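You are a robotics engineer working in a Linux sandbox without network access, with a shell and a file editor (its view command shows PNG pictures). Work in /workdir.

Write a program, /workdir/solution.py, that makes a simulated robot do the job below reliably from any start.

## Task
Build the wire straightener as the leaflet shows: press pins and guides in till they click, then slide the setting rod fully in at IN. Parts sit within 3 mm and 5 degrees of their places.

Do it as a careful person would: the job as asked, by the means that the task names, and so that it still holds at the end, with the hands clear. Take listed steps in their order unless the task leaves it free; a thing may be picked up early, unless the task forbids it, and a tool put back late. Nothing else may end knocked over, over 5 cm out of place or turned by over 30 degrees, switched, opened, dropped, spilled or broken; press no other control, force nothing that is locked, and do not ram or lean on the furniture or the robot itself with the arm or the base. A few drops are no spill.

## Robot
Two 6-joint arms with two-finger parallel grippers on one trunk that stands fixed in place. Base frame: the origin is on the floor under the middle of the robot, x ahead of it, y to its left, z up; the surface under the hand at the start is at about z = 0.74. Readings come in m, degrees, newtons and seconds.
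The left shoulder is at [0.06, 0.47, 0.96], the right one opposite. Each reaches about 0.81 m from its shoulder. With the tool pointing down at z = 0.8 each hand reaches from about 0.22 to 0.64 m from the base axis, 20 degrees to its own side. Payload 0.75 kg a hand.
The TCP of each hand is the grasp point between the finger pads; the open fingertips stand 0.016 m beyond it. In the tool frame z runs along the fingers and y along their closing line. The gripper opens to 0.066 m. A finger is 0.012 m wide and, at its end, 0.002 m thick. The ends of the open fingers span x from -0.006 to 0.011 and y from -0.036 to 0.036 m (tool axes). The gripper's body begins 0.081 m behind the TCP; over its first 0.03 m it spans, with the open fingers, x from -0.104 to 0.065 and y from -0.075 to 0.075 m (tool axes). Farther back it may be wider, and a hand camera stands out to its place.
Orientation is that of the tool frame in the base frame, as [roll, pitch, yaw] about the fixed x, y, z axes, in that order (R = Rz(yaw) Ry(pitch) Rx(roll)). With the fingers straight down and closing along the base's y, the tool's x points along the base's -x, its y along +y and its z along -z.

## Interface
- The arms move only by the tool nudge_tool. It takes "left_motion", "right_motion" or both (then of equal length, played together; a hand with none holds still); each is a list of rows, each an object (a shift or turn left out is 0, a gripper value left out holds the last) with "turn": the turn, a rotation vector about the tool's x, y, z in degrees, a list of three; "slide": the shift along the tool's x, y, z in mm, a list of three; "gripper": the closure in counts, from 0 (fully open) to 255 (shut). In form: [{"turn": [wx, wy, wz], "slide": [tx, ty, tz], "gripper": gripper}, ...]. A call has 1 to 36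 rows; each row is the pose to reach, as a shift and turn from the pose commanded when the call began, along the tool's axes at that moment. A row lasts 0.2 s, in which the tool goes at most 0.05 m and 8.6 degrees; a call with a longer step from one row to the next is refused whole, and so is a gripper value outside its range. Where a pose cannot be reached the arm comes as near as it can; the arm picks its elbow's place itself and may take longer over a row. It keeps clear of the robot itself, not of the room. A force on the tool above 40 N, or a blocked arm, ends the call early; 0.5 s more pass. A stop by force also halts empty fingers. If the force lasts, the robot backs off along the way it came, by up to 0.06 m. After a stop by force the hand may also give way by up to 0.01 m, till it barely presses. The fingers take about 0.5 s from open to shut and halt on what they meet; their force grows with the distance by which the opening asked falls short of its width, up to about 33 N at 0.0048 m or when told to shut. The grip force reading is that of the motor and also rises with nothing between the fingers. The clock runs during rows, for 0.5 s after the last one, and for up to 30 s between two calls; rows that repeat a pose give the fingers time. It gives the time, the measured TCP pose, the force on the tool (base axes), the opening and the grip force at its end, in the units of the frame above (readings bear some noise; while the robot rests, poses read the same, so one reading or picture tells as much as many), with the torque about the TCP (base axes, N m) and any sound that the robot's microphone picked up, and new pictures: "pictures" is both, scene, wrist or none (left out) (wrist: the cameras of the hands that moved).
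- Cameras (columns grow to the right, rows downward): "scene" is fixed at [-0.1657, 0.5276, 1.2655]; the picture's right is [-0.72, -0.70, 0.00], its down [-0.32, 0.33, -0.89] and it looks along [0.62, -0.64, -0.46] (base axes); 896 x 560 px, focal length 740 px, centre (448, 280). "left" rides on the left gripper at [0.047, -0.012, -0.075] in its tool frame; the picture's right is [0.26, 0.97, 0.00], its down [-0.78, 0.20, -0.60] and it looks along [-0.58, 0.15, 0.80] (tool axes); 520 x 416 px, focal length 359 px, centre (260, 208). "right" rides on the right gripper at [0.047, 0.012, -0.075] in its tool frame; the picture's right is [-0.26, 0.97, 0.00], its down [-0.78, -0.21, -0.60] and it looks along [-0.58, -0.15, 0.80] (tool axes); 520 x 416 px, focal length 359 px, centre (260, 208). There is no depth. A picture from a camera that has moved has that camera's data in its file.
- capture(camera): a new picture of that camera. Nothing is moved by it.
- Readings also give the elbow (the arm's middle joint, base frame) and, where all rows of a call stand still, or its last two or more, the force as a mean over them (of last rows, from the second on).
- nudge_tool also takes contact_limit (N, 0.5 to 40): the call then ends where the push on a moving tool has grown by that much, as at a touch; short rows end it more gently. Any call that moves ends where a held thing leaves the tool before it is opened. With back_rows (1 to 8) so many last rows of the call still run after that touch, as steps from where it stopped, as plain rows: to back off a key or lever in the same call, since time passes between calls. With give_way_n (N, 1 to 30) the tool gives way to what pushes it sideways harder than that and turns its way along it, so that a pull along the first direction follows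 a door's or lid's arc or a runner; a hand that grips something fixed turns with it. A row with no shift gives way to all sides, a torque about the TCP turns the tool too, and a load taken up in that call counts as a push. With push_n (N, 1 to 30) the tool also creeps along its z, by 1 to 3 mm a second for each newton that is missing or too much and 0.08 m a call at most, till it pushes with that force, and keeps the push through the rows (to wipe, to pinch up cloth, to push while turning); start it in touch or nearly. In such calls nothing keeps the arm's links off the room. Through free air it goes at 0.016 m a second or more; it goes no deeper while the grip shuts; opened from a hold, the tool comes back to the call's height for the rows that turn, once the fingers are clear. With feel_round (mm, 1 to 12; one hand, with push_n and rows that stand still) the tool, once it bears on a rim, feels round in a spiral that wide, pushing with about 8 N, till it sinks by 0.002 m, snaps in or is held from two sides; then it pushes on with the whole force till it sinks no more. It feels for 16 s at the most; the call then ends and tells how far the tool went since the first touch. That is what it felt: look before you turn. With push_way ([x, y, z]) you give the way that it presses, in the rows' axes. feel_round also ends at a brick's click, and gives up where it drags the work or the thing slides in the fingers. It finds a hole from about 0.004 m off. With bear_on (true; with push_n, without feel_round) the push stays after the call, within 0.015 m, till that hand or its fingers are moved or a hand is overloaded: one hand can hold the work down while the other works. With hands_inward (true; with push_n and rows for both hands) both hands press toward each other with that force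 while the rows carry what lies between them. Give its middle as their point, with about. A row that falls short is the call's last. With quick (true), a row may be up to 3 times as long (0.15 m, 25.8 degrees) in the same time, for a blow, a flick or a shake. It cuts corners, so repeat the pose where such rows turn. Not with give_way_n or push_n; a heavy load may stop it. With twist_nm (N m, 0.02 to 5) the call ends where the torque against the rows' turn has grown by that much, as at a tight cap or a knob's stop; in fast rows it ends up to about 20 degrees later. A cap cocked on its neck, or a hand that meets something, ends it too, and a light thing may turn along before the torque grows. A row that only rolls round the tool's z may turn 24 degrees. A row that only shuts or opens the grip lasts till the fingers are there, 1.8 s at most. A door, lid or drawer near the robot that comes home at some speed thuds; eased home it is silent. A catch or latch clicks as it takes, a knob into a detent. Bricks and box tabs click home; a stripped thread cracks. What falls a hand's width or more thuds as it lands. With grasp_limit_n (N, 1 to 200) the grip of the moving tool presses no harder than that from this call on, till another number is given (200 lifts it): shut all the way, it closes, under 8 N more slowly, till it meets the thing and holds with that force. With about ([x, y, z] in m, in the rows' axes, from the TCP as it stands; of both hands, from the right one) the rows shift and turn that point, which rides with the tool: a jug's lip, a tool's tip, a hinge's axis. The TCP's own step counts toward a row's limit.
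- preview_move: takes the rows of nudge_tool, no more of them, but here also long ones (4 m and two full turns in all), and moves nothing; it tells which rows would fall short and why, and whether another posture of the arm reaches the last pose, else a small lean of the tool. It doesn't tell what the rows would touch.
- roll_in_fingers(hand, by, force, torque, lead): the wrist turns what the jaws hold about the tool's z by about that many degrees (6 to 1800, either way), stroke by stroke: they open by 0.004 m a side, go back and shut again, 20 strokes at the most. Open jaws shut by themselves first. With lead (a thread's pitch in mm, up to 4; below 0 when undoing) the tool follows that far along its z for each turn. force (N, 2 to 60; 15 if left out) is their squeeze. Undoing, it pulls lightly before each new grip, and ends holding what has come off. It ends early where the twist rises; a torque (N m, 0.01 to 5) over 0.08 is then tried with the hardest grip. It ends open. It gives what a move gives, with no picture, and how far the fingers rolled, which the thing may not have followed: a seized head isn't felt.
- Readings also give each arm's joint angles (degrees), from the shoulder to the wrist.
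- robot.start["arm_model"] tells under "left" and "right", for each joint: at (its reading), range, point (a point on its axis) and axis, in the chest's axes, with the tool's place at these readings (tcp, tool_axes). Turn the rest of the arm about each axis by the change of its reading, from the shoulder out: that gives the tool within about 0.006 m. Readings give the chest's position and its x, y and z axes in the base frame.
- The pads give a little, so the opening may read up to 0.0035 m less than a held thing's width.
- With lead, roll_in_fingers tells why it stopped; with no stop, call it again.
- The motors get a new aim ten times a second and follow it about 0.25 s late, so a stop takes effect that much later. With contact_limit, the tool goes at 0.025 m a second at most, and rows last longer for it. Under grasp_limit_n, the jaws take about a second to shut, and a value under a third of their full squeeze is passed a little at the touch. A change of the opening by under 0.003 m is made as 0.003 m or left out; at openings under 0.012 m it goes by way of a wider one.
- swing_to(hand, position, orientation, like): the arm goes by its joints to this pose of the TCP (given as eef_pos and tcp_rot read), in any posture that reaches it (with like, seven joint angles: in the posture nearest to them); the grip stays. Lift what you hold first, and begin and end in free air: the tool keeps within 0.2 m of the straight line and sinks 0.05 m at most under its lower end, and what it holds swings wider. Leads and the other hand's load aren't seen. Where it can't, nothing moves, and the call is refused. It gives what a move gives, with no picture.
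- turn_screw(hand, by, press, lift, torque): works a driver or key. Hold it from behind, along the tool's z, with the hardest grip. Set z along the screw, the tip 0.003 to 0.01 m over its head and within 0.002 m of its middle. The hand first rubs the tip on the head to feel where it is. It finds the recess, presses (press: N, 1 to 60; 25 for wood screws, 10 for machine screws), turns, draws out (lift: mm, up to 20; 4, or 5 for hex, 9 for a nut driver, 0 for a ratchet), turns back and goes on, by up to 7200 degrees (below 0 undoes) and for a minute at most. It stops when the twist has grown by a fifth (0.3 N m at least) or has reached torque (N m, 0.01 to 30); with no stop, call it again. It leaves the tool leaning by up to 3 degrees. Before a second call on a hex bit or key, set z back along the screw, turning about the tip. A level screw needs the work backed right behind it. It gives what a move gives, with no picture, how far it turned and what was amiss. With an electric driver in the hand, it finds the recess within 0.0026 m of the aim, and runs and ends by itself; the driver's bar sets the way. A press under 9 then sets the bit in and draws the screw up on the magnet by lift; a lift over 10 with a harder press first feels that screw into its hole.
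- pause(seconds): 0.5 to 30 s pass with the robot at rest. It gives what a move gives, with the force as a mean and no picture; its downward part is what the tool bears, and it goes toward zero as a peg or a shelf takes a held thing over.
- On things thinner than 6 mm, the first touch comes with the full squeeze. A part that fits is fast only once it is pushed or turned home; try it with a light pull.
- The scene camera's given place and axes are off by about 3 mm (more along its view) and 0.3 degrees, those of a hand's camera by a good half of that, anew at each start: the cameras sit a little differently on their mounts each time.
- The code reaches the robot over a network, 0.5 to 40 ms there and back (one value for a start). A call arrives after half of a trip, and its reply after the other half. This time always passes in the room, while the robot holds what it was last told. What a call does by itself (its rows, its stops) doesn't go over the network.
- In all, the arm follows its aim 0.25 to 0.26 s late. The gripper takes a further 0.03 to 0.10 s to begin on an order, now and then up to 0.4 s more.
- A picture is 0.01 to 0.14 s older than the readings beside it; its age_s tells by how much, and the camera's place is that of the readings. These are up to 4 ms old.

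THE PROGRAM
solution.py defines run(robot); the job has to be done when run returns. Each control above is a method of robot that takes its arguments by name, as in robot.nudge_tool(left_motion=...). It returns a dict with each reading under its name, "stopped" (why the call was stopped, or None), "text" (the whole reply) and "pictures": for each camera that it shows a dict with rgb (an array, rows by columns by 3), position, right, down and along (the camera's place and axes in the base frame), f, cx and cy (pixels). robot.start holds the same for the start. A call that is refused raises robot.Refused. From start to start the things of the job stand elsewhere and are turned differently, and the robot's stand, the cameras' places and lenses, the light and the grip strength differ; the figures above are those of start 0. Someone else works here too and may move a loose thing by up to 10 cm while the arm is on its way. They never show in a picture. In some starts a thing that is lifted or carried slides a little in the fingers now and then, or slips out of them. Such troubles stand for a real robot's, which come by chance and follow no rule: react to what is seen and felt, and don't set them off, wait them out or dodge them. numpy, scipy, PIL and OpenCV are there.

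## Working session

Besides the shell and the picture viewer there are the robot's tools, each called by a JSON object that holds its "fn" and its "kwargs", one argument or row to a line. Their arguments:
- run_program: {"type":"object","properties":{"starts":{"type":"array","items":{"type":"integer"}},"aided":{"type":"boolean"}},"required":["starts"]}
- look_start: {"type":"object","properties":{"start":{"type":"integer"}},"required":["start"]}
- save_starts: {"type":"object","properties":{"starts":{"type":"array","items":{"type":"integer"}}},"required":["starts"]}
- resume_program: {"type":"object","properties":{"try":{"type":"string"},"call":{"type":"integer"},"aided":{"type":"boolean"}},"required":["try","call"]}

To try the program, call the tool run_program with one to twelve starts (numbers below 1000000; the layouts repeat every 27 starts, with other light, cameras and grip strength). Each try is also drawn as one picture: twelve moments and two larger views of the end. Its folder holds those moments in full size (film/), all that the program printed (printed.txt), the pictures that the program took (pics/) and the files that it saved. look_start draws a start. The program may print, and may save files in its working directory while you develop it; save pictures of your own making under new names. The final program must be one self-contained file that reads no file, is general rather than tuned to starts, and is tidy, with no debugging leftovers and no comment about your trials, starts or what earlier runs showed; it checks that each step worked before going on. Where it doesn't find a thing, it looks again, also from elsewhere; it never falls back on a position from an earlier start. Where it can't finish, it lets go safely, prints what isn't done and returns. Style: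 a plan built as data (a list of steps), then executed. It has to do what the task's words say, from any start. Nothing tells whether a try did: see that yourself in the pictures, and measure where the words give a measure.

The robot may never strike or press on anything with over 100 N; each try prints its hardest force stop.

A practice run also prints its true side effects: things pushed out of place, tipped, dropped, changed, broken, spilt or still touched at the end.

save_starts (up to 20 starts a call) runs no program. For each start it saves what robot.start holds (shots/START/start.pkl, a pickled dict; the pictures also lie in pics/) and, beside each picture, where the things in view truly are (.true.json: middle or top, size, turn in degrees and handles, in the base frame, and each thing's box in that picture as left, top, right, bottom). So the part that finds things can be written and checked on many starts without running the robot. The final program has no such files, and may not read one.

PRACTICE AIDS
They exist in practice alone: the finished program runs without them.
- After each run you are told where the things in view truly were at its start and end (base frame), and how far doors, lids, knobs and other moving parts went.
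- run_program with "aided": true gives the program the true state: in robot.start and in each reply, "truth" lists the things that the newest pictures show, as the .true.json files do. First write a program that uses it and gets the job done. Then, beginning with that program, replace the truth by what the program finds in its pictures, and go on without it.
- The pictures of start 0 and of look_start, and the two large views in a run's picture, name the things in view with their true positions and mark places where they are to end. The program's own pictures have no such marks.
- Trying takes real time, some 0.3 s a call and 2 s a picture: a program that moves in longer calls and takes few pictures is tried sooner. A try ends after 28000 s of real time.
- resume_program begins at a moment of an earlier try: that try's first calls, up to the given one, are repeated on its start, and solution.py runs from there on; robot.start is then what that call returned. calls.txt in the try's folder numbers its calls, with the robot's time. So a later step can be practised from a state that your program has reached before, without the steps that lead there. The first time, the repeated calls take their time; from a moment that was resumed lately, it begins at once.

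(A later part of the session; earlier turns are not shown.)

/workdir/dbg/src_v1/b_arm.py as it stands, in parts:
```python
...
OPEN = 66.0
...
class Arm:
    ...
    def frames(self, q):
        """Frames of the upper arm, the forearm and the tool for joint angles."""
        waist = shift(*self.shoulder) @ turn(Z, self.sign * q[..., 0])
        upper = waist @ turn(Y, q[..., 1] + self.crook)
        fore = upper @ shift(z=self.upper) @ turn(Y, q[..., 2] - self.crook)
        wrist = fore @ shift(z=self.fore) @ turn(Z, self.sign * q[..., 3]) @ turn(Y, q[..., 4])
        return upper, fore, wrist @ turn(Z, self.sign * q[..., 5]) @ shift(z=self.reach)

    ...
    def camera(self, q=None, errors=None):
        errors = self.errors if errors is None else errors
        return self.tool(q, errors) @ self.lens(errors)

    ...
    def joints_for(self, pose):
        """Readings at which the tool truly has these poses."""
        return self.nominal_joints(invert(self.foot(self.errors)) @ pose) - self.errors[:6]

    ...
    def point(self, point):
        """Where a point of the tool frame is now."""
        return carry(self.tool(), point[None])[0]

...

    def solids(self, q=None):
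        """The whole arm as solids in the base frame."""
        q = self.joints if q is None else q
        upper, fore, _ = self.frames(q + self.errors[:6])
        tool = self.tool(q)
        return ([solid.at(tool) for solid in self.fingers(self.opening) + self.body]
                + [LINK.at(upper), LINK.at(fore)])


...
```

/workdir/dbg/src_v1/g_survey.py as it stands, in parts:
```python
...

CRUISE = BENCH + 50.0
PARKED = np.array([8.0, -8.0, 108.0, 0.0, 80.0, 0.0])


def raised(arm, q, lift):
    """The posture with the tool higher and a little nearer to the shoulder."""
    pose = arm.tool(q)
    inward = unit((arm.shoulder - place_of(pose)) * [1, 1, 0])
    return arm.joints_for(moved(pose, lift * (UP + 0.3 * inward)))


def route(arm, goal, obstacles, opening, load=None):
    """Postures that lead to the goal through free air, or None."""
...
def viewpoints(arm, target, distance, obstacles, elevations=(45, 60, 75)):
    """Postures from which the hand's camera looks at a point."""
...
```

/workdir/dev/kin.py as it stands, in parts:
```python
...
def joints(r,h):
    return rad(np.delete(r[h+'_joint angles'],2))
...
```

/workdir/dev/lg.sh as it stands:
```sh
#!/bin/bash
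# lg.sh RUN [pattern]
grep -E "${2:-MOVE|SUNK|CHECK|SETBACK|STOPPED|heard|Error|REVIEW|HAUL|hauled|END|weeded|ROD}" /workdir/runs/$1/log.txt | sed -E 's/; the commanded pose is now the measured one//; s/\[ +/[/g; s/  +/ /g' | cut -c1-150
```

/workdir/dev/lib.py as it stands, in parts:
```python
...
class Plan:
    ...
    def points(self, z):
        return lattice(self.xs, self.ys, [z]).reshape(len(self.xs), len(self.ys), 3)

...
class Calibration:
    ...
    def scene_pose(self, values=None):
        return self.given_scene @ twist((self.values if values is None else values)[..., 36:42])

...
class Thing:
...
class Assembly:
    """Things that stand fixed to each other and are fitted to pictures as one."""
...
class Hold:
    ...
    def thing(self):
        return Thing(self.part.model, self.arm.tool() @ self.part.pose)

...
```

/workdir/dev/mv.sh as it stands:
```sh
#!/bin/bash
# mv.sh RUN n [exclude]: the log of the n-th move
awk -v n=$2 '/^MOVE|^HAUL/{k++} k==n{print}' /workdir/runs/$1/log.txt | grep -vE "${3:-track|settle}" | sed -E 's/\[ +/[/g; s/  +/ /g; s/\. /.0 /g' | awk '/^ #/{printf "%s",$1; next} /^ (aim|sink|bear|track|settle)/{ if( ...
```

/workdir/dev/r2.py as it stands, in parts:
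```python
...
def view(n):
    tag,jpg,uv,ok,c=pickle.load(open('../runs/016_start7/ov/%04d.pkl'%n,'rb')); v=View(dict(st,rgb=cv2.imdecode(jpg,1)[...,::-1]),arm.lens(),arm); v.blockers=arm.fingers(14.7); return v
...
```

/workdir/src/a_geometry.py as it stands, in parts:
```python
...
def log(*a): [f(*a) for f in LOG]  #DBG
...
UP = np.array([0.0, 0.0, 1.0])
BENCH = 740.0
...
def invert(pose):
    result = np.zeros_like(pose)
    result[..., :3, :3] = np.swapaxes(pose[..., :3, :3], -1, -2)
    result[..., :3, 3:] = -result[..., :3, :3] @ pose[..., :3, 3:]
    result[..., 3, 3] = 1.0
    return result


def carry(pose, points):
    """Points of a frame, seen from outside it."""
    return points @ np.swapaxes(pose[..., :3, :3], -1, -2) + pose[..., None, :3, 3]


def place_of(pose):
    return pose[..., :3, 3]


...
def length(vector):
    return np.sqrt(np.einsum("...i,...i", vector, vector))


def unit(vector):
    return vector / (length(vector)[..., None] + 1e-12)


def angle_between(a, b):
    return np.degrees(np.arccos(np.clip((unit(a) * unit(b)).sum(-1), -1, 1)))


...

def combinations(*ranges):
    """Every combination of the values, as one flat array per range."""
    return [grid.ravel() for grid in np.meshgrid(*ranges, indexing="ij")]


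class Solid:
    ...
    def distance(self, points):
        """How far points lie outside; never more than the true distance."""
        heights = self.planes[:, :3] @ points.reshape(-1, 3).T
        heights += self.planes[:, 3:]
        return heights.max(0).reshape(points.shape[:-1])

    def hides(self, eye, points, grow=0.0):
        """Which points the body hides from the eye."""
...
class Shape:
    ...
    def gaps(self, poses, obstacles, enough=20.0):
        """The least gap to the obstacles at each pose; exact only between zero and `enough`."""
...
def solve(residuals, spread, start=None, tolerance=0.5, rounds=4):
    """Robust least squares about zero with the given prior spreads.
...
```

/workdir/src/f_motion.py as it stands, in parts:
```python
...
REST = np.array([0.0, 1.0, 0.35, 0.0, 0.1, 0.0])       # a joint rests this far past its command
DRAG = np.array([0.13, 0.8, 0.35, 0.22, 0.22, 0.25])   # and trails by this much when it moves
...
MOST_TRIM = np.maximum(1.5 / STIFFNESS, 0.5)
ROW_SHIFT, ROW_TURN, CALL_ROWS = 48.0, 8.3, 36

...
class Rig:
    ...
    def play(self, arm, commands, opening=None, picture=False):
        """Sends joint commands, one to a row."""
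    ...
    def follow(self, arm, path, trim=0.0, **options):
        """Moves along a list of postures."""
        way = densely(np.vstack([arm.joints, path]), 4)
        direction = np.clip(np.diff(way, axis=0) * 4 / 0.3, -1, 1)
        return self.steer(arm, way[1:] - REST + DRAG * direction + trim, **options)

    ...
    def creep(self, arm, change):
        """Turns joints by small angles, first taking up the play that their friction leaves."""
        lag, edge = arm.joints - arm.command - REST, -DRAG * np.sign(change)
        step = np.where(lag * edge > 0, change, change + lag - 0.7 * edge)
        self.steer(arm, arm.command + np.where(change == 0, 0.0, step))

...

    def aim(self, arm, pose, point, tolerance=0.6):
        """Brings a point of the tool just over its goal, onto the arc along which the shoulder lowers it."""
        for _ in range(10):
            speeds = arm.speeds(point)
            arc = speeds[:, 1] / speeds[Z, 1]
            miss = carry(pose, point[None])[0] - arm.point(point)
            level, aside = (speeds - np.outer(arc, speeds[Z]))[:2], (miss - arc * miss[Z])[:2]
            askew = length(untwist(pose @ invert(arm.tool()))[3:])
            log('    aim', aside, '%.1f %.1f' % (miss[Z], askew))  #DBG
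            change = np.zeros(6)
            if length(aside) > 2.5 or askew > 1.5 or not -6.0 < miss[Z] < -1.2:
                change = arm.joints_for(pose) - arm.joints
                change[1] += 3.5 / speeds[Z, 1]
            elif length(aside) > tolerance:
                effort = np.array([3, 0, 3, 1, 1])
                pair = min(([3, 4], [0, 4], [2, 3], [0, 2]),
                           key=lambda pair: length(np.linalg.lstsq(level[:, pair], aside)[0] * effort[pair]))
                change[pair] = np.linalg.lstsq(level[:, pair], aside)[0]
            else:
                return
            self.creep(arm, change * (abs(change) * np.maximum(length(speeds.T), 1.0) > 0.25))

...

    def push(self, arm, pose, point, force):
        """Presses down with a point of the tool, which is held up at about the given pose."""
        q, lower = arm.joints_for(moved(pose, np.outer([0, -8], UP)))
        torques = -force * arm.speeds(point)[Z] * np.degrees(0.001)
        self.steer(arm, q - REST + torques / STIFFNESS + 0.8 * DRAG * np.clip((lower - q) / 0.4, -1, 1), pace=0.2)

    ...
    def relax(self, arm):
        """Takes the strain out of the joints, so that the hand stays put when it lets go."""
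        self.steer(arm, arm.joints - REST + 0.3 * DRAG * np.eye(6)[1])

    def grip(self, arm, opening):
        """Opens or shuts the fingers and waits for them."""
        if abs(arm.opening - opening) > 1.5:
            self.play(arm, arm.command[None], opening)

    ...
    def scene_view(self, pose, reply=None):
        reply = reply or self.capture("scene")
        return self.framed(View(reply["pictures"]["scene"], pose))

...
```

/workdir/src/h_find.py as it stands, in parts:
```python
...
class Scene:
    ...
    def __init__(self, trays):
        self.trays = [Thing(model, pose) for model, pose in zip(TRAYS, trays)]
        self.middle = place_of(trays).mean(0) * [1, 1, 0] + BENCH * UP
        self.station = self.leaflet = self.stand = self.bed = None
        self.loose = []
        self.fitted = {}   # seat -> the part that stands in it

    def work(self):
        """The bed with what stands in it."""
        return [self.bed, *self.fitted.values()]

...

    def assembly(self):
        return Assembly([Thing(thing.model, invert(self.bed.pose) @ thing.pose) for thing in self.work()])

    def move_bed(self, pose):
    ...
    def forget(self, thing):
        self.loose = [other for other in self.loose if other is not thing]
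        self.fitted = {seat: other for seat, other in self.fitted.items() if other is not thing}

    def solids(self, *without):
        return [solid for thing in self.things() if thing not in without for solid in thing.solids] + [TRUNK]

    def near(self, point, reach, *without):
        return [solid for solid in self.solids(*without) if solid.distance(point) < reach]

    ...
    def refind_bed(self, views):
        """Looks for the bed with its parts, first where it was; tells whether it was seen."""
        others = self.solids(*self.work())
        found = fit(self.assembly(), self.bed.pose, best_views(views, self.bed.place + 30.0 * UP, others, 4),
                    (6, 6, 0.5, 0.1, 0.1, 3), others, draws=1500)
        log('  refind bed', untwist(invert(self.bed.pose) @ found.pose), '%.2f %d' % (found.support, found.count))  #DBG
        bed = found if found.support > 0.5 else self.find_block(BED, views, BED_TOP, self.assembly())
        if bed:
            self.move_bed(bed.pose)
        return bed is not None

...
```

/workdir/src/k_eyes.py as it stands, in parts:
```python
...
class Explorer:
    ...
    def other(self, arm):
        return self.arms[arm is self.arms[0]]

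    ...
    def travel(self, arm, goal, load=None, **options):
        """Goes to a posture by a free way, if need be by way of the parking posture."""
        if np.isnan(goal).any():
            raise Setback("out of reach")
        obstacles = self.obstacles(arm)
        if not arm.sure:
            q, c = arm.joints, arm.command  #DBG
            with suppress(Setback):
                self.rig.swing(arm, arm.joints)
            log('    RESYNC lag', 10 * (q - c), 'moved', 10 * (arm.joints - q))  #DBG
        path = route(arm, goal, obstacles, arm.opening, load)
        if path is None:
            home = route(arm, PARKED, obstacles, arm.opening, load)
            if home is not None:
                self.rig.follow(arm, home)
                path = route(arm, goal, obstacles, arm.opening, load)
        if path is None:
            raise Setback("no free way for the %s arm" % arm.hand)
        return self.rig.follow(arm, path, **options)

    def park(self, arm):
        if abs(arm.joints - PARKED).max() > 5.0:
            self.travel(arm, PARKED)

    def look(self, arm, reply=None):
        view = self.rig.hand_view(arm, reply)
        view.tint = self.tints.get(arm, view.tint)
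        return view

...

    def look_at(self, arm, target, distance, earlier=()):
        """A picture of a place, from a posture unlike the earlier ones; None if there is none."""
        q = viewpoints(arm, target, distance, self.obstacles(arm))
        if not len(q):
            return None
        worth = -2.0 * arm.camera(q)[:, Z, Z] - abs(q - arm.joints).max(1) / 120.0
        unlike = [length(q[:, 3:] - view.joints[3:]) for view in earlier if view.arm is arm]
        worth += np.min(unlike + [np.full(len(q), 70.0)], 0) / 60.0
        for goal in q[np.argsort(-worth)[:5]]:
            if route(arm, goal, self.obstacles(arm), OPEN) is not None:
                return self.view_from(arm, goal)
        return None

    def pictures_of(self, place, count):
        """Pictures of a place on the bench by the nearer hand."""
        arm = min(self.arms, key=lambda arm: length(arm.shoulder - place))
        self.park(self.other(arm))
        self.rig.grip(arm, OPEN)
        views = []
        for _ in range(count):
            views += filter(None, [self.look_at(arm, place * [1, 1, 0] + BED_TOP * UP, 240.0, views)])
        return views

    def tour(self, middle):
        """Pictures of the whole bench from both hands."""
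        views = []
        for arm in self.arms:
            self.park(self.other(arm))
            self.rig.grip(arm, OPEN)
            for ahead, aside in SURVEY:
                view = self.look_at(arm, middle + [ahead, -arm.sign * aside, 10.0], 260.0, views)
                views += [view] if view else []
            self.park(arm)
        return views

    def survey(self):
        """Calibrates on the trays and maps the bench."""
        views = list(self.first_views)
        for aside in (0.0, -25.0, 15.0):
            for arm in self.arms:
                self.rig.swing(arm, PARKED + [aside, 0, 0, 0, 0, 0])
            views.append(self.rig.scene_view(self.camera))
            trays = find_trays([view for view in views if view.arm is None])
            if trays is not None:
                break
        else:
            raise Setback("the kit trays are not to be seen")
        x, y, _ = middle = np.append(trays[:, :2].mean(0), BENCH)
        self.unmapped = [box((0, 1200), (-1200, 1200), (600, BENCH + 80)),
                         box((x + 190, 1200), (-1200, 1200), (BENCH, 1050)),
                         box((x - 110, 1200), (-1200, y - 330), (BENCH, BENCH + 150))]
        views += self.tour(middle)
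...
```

```bash
cd /workdir; for n in 2 7 10 13; do dev/mv.sh 017_start13 $n "track|settle" 520; done | cut -c1-520
```

```text
MOVE bush left [267.7 294.3 750.1] final worth 18.4 tilt 29 t 121 
 refit bush [0.1 0.1 -0.2] 0.77 66 #9
 gripped 14.8 of 16.0 from 36.0 [0.2 -0.1 0.1] 
 gauge [0.4 0.4 0.2 0.5 -0.3 0.3] 0.95 0.94 79 #10
 gauge [-0.2 -0.1 0.7 -0.2 0.2 -0.1] 0.68 0.70 80 #11
 bed [0.1 0.1 -0.3 0.1 -0.2 -0.1] 0.76 151 #12
 gauge [-0.2 0.0 0.4 -0.1 -0.3 -0.0 ] 0.64 0.63 79 #13
 bed [-0.1 0.0 0.1 0.1 -0.1 -0.0 ] 0.77 150 #14
 aim [0.8 -0.6] 0.6 0.6 | [-0.1 1.2] -0.2 0.2 | [-1.1 0.8] 0.4 0.3 | [1.5 -0.8] -0.5 0.2 | [0.1 -1.3] -5.2 0.4 | [-0.2 0.8] -7.5 1.0 | [0.9 1.4] -3.3 0.4 | [-0.4 0.1] -3.1 0.4
 sink 2.9 lag -0.20 [-4.0, 3.5, 1.1] | 1.1 lag -0.10 [1.4, -1.7, 2.3] | -0.9 lag -0.17 [-6.5, 6.4, 1.7]
 LANDED bush [-0.2 0.5 -3.5] tilt 31 
 SUNK [-0.2 0.5 -3.5] of 4.0 0 
 bed [-0.3 -0.2 0.3 0.1 -0.2 0.1] 0.76 227 #15
 CHECK bush [-3.1 0.7 1.8] 0.63 0.68 50 #16
POINT c73 t160 ('bush', 0) done 2 


MOVE bush left [372.9 89.3 749.8] final worth 19.1 tilt 15 t 301 
 refit bush [0.0 0.6 0.5] 0.90 65 #45
 gripped 14.8 of 16.0 from 32.0 [-0.6 -0.3 0.4] 
 gauge [0.4 0.4 -0.2 0.1 0.3 0.0 ] 0.86 0.88 72 #46
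 gauge [-0.2 0.0 0.2 0.0 -0.3 0.0 ] 0.92 0.85 74 #47
 bed [-0.4 -0.0 -0.3 0.1 -0.0 -0.2] 0.75 214 #48
 gauge [0.1 -0.0 -0.1 0.1 0.4 0.0 ] 0.84 0.82 75 #49
 bed [-0.1 0.0 0.0 0.1 -0.2 0.1] 0.79 193 #50
 aim [2.0 0.] -0.9 0.2 | [1.9 0.1] -0.6 0.2 | [0.5 0.5] -2.8 0.3 | [0.0 1.] -4.6 0.5 | [-0.5 -0.5] -2.9 0.4 | [1.2 0.5] -3.0 0.3 | [1.0 2.] -5.5 0.6 | [-0.0 1.] -3.5 0.6 | [1.0 -0.7] -3.1 0.3 | [-0.6 -0.5] -3.5 0.4
 sink 4.6 lag -0.46 [2.8, -3.9, -0.5] | 4.2 lag -0.20 [2.8, -2.6, 1.7] | 4.1 lag -0.07 [-3.1, 4.7, 2.4] | 0.6 lag -0.33 [-8.0, 9.1, 0.9] | 0.5 lag -0.11 [1.0, -0.9, 1.8] | -0.7 lag 0.00 [-7.1, 6.9, 3.7]
 LANDED bush [-0.2 0.1 -3.3] tilt 15 
 bear 2 [0.1 -0.2 -3.3] [-2.5, 4.1, 7.8] | 5 [0.2 -0.2 -3.4] [1.7, -3.4, 11.5] | 8 [0.4 -0.2 -3.2] [-6.2, 7.6, 13.9]
 SUNK [0.4 -0.2 -3.2] of 4.0 0 
 bed [0.0 -0.5 -0.3 -0.2 0.2 -0.0 ] 0.74 221 #51
 CHECK bush [-2.9 0.1 0.1] 0.73 0.76 48 #52
POINT c210 t345 ('roller', 9) done 5 


MOVE roller left [550.9 167.4 763.1] final worth 14.6 tilt 20 t 428 
 refit roller [0.0 0.8 0.5] 0.84 91 #69
 gripped 33.1 of 34.0 from 54.0 [-0.3 -0.7 -0.2] 
 gauge [-0.3 0.6 0.8 0.1 0.8 -0.0 ] 0.82 0.81 87 #70
 gauge [-0.2 -0.0 0.3 0.1 -0.2 -0.0 ] 0.81 0.81 87 #71
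 bed [-0.4 0.8 0.3 -0.2 -0.2 0.1] 0.76 174 #72
 gauge [0.2 -0.0 -0.3 0.1 0.2 -0.1] 0.77 0.78 88 #73
 bed [0.5 0.3 0.0 -0.0 -0.5 -0.2] 0.73 126 #74
 aim [3.5 -1.2] -0.5 1.2 | [0.7 0.2] 0.1 0.4 | [-0.2 -0.5] 0.2 0.1 | [0.5 -0.1] -2.0 0.5
 sink 4.9 lag -0.55 [-1.4, 1.6, 0.8] | 4.4 lag -0.29 [-3.7, 2.3, 0.3] | 3.9 lag -0.12 [-0.6, 0.0, 1.2] | 1.4 lag 0.07 [3.3, -2.0, 3.0] | 1.3 lag 0.28 [1.0, -0.1, 4.4]
 LANDED roller [-0.7 0.7 -1.3] tilt 21 
 bear 2 [-1.2 1.3 -8.1] [-6.8, 5.2, 3.2] | 2 [-0.9 1.2 -13.0 ] [-2.9, 3.4, 3.5] | 2 [-0.7 0.8 -15.9] [-1.9, 3.2, 4.3]
 SUNK [-0.7 0.8 -15.9] of 14.0 0 
 bed [-0.7 -0.3 0.3 -0.3 -0.6 0.1] 0.69 346 #75
 CHECK roller [0.0 0.5 1.5] 0.80 0.80 79 #76
POINT c294 t464 ('roller', 8) done 8 


MOVE pin right [391.3 -157.0 763.7] final worth 19.4 tilt 15 t 526 
 refit pin [0.1 -0.5 0.1] 0.73 55 #93
 gripped 20.5 of 21.6 from 41.6 [-0.2 0.3 0.2] 
 gauge [-0.3 -0.4 0.7 -0.5 0.2 0.1] 0.78 0.77 58 #94
 gauge [0.1 -0.1 -0.1 -0.1 0.4 0.0 ] 0.81 0.81 58 #95
 bed [2.2 -0.3 -0.3 -0.0 0.5 0.4] 0.67 433 #96
 gauge [-0.0 -0.0 0.1 0.2 -0.0 -0.1] 0.85 0.85 59 #97
 bed [-0.1 0.2 -0.4 -0.2 0.1 -0.1] 0.65 426 #98
 aim [2.7 -1.5] -0.1 0.3 | [2.0 0.3] -2.0 0.4 | [0.3 1.0 ] -4.3 0.6 | [-2.0 -0.8] -5.4 1.0 | [0.4 -0.1] -4.7 0.4
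 sink 7.1 lag -0.56 [-1.4, -2.5, 0.7] | 6.1 lag -0.36 [1.8, 2.5, 1.7] | 5.0 lag -0.38 [0.7, 1.3, 2.5] | 1.6 lag -0.51 [-7.9, -8.6, -0.2] | 1.5 lag -0.28 [-1.8, -1.3, 2.4] | -2.1 lag -0.44 [-8.1, -7.7, 0.7]
 LANDED pin [-1.9 -0.7 -4.7] tilt 15 
 bear 2 [-0.6 -0.0 -10.6] [2.9, 1.3, 3.7] | 2 [-0.6 -0.3 -15.3] [-3.9, -3.8, 4.6] | 2 [-0.6 0.1 -17.7] [0.9, 0.6, 7.3] | 2 [-0.4 -0.0 -18.8] [-7.3, -6.1, 8.8] | 2 [-0.1 0.2 -19.1] [-5.6, -5.7, 8.7] | 5 [0.3 0.7 -19.7] [0.5, -1.3, 10.5] | 8 [0.4 0.9 -21.5] [4.0, 3.6, 12.2]
 SUNK [0.4 0.9 -21.5] of 21.0 0 
 bed [0.1 0.1 0.0 -0.1 0.2 0.2] 0.63 458 #99
 CHECK pin [9.8 0.3 0.3] 0.74 0.78 54 #100
POINT c370 t564 ('pin', 14) done 10 
 bed [-0.2 -0.4 -0.4 -0.1 0.2 -0.1] 0.65 389 #101
 CHECK pin [10.0 0.4 0.4] 0.75 0.74 51 #102
 aim [0.3 0.8] -0.5 0.3 | [-1.0 -0.7] -0.5 0.4 | [1.8 1.3] -0.8 0.4 | [0.5 -0.2] -1.3 0.3
 sink 2.8 lag -0.03 [8.8, 7.8, 7.6] | 3.0 lag -0.16 [-6.6, -6.4, 4.3] | 2.9 lag -0.00 [-1.2, -0.3, 7.1] | 2.7 lag -0.28 [-7.2, -6.2, 9.4] | 2.6 lag 0.12 [7.7, 6.9, 11.3] | 2.6 lag 0.70 [6.8, 6.5, 12.2]
 LANDED pin [1.2 2.1 -0.0 ] tilt 10 
 bear 4 [1.1 2.0 -0.0 ] [-2.5, -2.0, 12.6] | 8 [-0.5 0.2 -5.5] [-2.1, -2.3, 10.4]
 [heard: snap] 
 bear 8 [-0.5 0.2 -9.6] [-3.2, -3.6, 11.4]
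 SUNK [-0.5 0.2 -9.6] of 18.0 1 
 bed [0.4 0.3 -0.1 0.2 0.8 0.1] 0.68 371 #103
 CHECK pin [0.1 0.5 0.3] 0.71 0.69 48 #104
POINT c390 t586 ('pin', 12) done 11 
```

```bash
cd /workdir; dev/lg.sh 017_start4 "MOVE|SUNK|CHECK|SETBACK|heard|REVIEW" | head -75 | awk '/^MOVE/{printf "\n"} {printf "%s |",$0}' | cut -c1-420
```

```text
MOVE bush right [381.1 110.5 765.9] final worth 18.1 tilt 35 t 62 | SUNK [-0.3 0.4 -3.6] of 4.0 0 | CHECK bush [0.2 0.2 0.8] 0.75 0.75 67 |
MOVE bush right [584.8 -224.4 766. ] final worth 19.0 tilt 25 t 120 | SUNK [-0.2 -0.6 -3.7] of 4.0 0 | CHECK bush [-0.1 0.2 0.3] 0.73 0.71 68 |
MOVE bush right [473.9 17.6 749.6] final worth 18.7 tilt 25 t 151 | SUNK [-0.1 0. -3.7] of 4.0 0 | CHECK bush [0.2 0.2 0.9] 0.78 0.81 67 |
MOVE bush left [534.2 114.4 765.9] [483.4 -9.6 750. ] worth 22.2 tilt 25 t 179 |
MOVE bush right [483.6 -9.6 749. ] final worth 19.1 tilt 20 t 207 | SUNK [-0. 0.2 -3.7] of 4.0 0 | CHECK bush [0.4 0.2 0.9] 0.80 0.80 69 |
MOVE bush left [643. 227.3 749.5] final worth 15.4 tilt 44 t 239 | SUNK [0.4 -0.2 -3.9] of 4.0 0 | CHECK bush [-0.1 0. 0.7] 0.79 0.80 63 |
MOVE roller right [341.4 57.4 755.9] final worth 16.5 tilt 11 t 271 | SUNK [0.5 -0.4 -14. ] of 14.0 0 | CHECK roller [1.3 0.3 0.2] 0.89 0.86 70 |
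MOVE roller right [530.1 46.6 746.6] final worth 10.0 tilt 41 t 321 | SUNK [3.1 1.2 -0. ] of 14.0 0 | SUNK [-0.4 -0.4 -15.3] of 14.0 0 | CHECK roller [0.2 0.8 1.2] 0.79 0.79 77 |
MOVE roller left [520.6 205.4 756.6] final worth 13.9 tilt 21 t 375 | SUNK [0.5 -0.1 -15.1] of 14.0 0 | CHECK roller [-0. 0.2 0.9] 0.81 0.82 72 |
MOVE roller left [591.1 193.4 763.1] [483.4 0.4 747.5] worth 16.8 tilt 25 t 408 |
MOVE roller left [586.1 67.4 762.7] [453.4 -49.6 747.5] worth 16.8 tilt 35 t 437 |
MOVE roller right [452.9 -49.5 746.8] final worth 14.7 tilt 9 t 463 | SUNK [0.6 -0.3 -15.7] of 14.0 0 | CHECK roller [0.9 0.4 0.7] 0.87 0.87 69 |
MOVE roller left [482.8 0.1 746.7] [463.4 -39.6 747.5] worth 17.0 tilt 31 t 494 |
MOVE roller right [462.4 -38.2 746.9] final worth 14.7 tilt 9 t 524 | SUNK [-0.6 1.1 -15.1] of 14.0 0 | CHECK roller [1. 0.2 0.3] 0.83 0.84 68 |
MOVE pin right [444.7 -216.3 763.7] final worth 18.1 tilt 35 t 573 | SUNK [1.7 1.3 -20.3] of 21.0 0 | CHECK pin [10.7 0.1 0.4] 0.74 0.70 55 | CHECK pin [10.5 0.3 0.9] 0.67 0.69 54 | [heard: snap] | SUNK [0.9 1. -10.9] of 18.5 1 | CHECK pin [-2.4 5.5 3.8] 0.00 0.50 44 |SETBACK Missing [584.4 -48.4 765.6] | CHECK pin [0.1 0.3 2. ] 0.86 0.88 135 | CHECK roller [1.5 0.7 0.5] 0.87 0.87 121 | CHECK roller [1.2 0.9 1.5] 0.8
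MOVE pin right [506.5 -216.3 763.9] final worth 18.7 tilt 20 t 649 | SUNK [1.7 1.1 -20.6] of 21.0 0 | CHECK pin [9.7 0.2 0.3] 0.77 0.78 53 | CHECK pin [9.7 0.5 0.5] 0.79 0.80 54 | [heard: snap] | SUNK [0.2 -0.7 -9.9] of 17.7 1 | CHECK pin [-1.4 0.9 1.1] 0.68 0.67 41 |
MOVE pin right [436.3 -346. 748.1] final worth 16.7 tilt 35 t 711 | SUNK [1.5 -1.1 -24.1] of 21.0 0 | CHECK pin [11.2 5.1 15.1] 0.28 0.45 42 |SETBACK Missing [539.7 -66.2 779.2] | CHECK pin [4. 1.2 0.1] 0.61 0.66 144 | CHECK roller [-1.6 2.6 1.8] 0.68 0.65 157 | CHECK roller [-1.7 2.1 0.9] 0.67 0.71 111 | CHECK bush [-1.2 2.6 1. ] 0.72 0.74 102 |REVIEW missing [0, 0, 0, 0, 0] bed [551.6 -83.5 762. ] 26.08 |
MOVE roller right [500.7 -89.2 768. ] [573.4 -209.6 763.5] worth 10.5 tilt 13 t 760 |
MOVE bush right [501.1 -89.7 766.8] final worth 15.7 tilt 4 t 798 |SETBACK Missing [501.1 -89.7 766.8] | CHECK bush [-1.7 3.5 0.7] 0.31 0.35 156 | CHECK pin [10.2 2.7 2.8] 0.55 0.61 74 | CHECK roller [-6.1 7.4 5.9] 0.33 0.49 143 | CHECK roller [10. 0.2 2. ] 0.58 0.62 89 | CHECK bush [6.1 9.8 16.4] 0.34 0.43 143 |REVIEW missing [0, 2, 0, 1, 0] bed [551.6 -82.7 762. ] 26.22 | CHECK bush [-1.7 5.8 0.8] 0.25 0.26 92 |
```

```bash
cd /workdir; mkdir -p old/v17; cp src/*.py old/v17/; python - <<'E'
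import re
def sub(f,a,b,n=1):
    s=open(f).read(); assert s.count(a)>=1,(f,a); assert n!=1 or s.count(a)==1,(f,a,s.count(a)); open(f,'w').write(s.replace(a,b))
# ---- motion
f='src/f_motion.py'; s=open(f).read()
a=s.index('    def aim(self'); b=s.index('    def push(self')
s=s[:a]+'''    def hover(self, arm, pose, point):
        """Goes to the posture for a pose, with the shoulder holding a point of the tool a little above it."""
        q = arm.joints_for(pose)
        q[1] += 10.0 / arm.speeds(point)[Z, 1]
        self.follow(arm, q[None], pace=0.15)

    def aim(self, arm, pose, point, tolerance):
        """Brings a hovering point of the tool onto the arc along which the shoulder lowers it to its goal."""
        for _ in range(12):
            speeds = arm.speeds(point)
            arc = speeds[:, 1] / speeds[Z, 1]
            miss = carry(pose, point[None])[0] - arm.point(point)
            level, aside = (speeds - np.outer(arc, speeds[Z]))[:2], (miss - arc * miss[Z])[:2]
            change = (arm.joints_for(pose) - arm.joints) * (1 - SHOULDER)
            log('    aim', aside, '%.1f %.1f' % (miss[Z], abs(change).max()))  #DBG
            if miss[Z] > -1.8:
                change = SHOULDER * (5.0 + miss[Z]) / speeds[Z, 1]
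            elif length(aside) > 2.5 or abs(change).max() > 1.8:
                change[1] = max(0.0, 4.0 + miss[Z] - speeds[Z] @ change) / speeds[Z, 1]
            elif length(aside) > tolerance:
                effort, change = np.array([3, 0, 3, 1, 1]), np.zeros(6)
                pair = min(([3, 4], [0, 4], [2, 3], [0, 2]),
                           key=lambda pair: length(np.linalg.lstsq(level[:, pair], aside)[0] * effort[pair]))
                change[pair] = np.linalg.lstsq(level[:, pair], aside)[0]
            else:
                return
            self.creep(arm, change * (abs(change) * np.maximum(length(speeds.T), 1.0) > 0.25))

    def sink(self, arm, point, height):
        """Lowers a point of the tool by the shoulder alone, till it is down to a height or bears lightly."""
        command = arm.joints - REST
        command[1] = max(command[1], arm.command[1])
        for _ in range(18):
            self.play(arm, command + np.outer([0.11, 0.22], SHOULDER))
            command = arm.command
            log('    sink %.1f lag %.2f' % (arm.point(point)[Z] - height, command[1] + REST[1] - DRAG[1] - arm.joints[1]))  #DBG
            if arm.point(point)[Z] < height or command[1] + REST[1] - DRAG[1] - arm.joints[1] > 0.2:
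                break

'''+s[b:]
s=s.replace("ROW_SHIFT, ROW_TURN","SHOULDER = np.eye(6)[1]\nROW_SHIFT, ROW_TURN",1).replace("DRAG * np.eye(6)[1])","DRAG * SHOULDER)")
open(f,'w').write(s)
# ---- geometry
sub('src/a_geometry.py','''def combinations(''','''def triangulated(sightings, rays):
    """The vector that best agrees with sightings of it, each of which is vague along its ray."""
    weights = np.eye(3) - 0.99 * unit(rays)[:, :, None] * unit(rays)[:, None]
    return np.linalg.solve(weights.sum(0), np.einsum("kij,kj->i", weights, sightings))


def combinations(''')
# ---- scene
f='src/h_find.py'
sub(f,'''        self.fitted = {}   # seat -> the part that stands in it
''','''        self.fitted = {}      # seat -> the part that stands in it
        self.seated = set()   # the seats whose part is at home
''')
sub(f,'''    def assembly(self):
        return Assembly([Thing(thing.model, invert(self.bed.pose) @ thing.pose) for thing in self.work()])
''','''    def firm(self):
        """The bed with the parts whose place in it is certain."""
        return [self.bed, *(thing for seat, thing in self.fitted.items() if seat in self.seated)]

    def assembly(self):
        return Assembly([Thing(thing.model, invert(self.bed.pose) @ thing.pose) for thing in self.firm()])

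    def put(self, seat, local, at_home=False):
        """Notes where the part in a seat stands in the bed."""
        self.fitted[seat].pose = self.bed.pose @ (seat.pose if at_home else local)
        self.seated = self.seated | {seat} if at_home else self.seated - {seat}
''')
sub(f,'''if other is not thing}

''','''if other is not thing}
        self.seated &= set(self.fitted)

''')
sub(f,"        others = self.solids(*self.work())\n        found = fit(self.assembly()","        others = self.solids(*self.firm())\n        found = fit(self.assembly()")
# ---- viewpoints
f='src/k_eyes.py'
sub(f,'''    def park(self, arm):
        if abs(arm.joints - PARKED).max() > 5.0:
            self.travel(arm, PARKED)
''','''    def travel_to_best(self, arm, postures, worth, obstacles, **options):
        """Goes to the best of some postures that has a free way; gives the reply, or None if none has."""
        for goal in postures[np.argsort(-worth)[:10]]:
            path = route(arm, goal, obstacles, arm.opening)
            if path is not None:
                return self.travel(arm, goal, **options)
        return None

    def park(self, arm):
        if not parked(arm):
            self.travel(arm, PARKED)
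''')
sub(f,'''            path = route(arm, goal, obstacles, arm.opening)
            if path is not None:
                return self.travel''','''            if route(arm, goal, obstacles, arm.opening) is not None:
                return self.travel''')
s=open(f).read(); a=s.index('    def look_at(self'); b=s.index('    def tour(')
s=s[:a]+'''    def pictures_of(self, place, count):
        """Slanting pictures of a place on the bench from several sides, by the nearer hand."""
        arm = min(self.arms, key=lambda arm: length(arm.shoulder - place))
        self.park(self.other(arm))
        self.rig.grip(arm, OPEN)
        target, obstacles, views = place * [1, 1, 0] + (BED_TOP + 10.0) * UP, self.obstacles(arm), []
        q = viewpoints(arm, target, 230.0, obstacles, (45, 60))
        for _ in range(count):
            apart = [angle_between(place_of(arm.camera(q)) - target, view.eye - target) for view in views]
            worth = np.min(apart + [np.full(len(q), 60.0)], 0) - abs(q - arm.joints).max(1) / 6.0
            reply = self.travel_to_best(arm, q, worth, obstacles, picture=True, rests=1)
            views += [self.look(arm, reply)] if reply else []
        return views

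    def post(self, arm, points, postures):
        """Brings a hand's camera to watch points across the line of sight of the other hand at work there."""
        worker, middle = self.other(arm), points.mean(0)
        busy = [solid for q in postures for solid in worker.solids(q)]
        obstacles = self.obstacles(arm) + busy
        self.rig.grip(arm, OPEN)
        q = np.vstack([viewpoints(arm, middle, distance, obstacles, (25, 40, 55)) for distance in (180.0, 230.0, 290.0)])
        room = np.min([solid.distance(arm.forearm(q)).min(-1) - 30.0 for solid in busy], 0)
        room = np.minimum(room, arm.gaps(arm.tool(q), OPEN, busy, 45.0))
        q, room = q[room > 25.0], room[room > 25.0]
        eyes = place_of(arm.camera(q))
        screens = worker.solids(postures[0]) + self.scene.near(middle, 200.0)
        shown = np.mean([~np.any([solid.hides(point, eyes) for solid in screens], 0) for point in points], 0)
        across = length(np.cross(unit(eyes - middle), unit(place_of(worker.camera(postures[0])) - middle)))
        worth = across * np.sqrt(shown) - length(eyes - middle) / 600 + room / 200 - abs(q - arm.joints).max(1) / 1000
        if len(q): k = worth.argmax(); log('  post across %.2f shown %.2f at %.0f room %.0f of %d' % (across[k], shown[k], length(eyes[k] - middle), room[k], len(q)))  #DBG
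        self.travel_to_best(arm, q, worth, obstacles)

    def side_view(self, worker):
        """A picture by the hand that is posted to watch the other, else by the scene camera."""
        witness = self.other(worker)
        return self.rig.scene_view(self.calibration.scene_pose()) if parked(witness) else self.look(witness)

'''+s[b:]
s=s.replace('''                view = self.look_at(arm, middle + [ahead, -arm.sign * aside, 10.0], 260.0, views)
                views += [view] if view else []
''','''                obstacles = self.obstacles(arm)
                q = viewpoints(arm, middle + [ahead, -arm.sign * aside, 10.0], 260.0, obstacles)
                unlike = [length(q[:, 3:] - view.joints[3:]) for view in views if view.arm is arm]
                worth = (np.min(unlike + [np.full(len(q), 70.0)], 0) / 60.0
                         - 2.0 * arm.camera(q)[:, Z, Z] - abs(q - arm.joints).max(1) / 120.0)
                reply = self.travel_to_best(arm, q, worth, obstacles, picture=True, rests=1)
                views += [self.look(arm, reply)] if reply else []
''').replace("Pictures of the whole bench from both hands.","Pictures of the whole bench from both hands, in postures unlike each other.")
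open(f,'w').write(s)
sub('src/g_survey.py','''def raised(''','''def parked(arm):
    return abs(arm.joints - PARKED).max() < 5.0


def raised(''')
sub('src/g_survey.py','CRUISE = BENCH + 50.0\n','')
sub('src/b_arm.py','''    def solids(self, q=None):
        """The whole''','''    def forearm(self, q):
        """Points on the axes of the forearm and the wrist."""
        _, fore, tool = self.frames(q + self.errors[:6])
        return np.concatenate([carry(fore, np.outer([0.4, 0.7, 1.0], self.fore * UP)), carry(tool, -140.0 * UP[None])], -2)

    def solids(self, q=None):
        """The whole''')
E
grep -n CRUISE src/*.py
```

```text
(no output)
```

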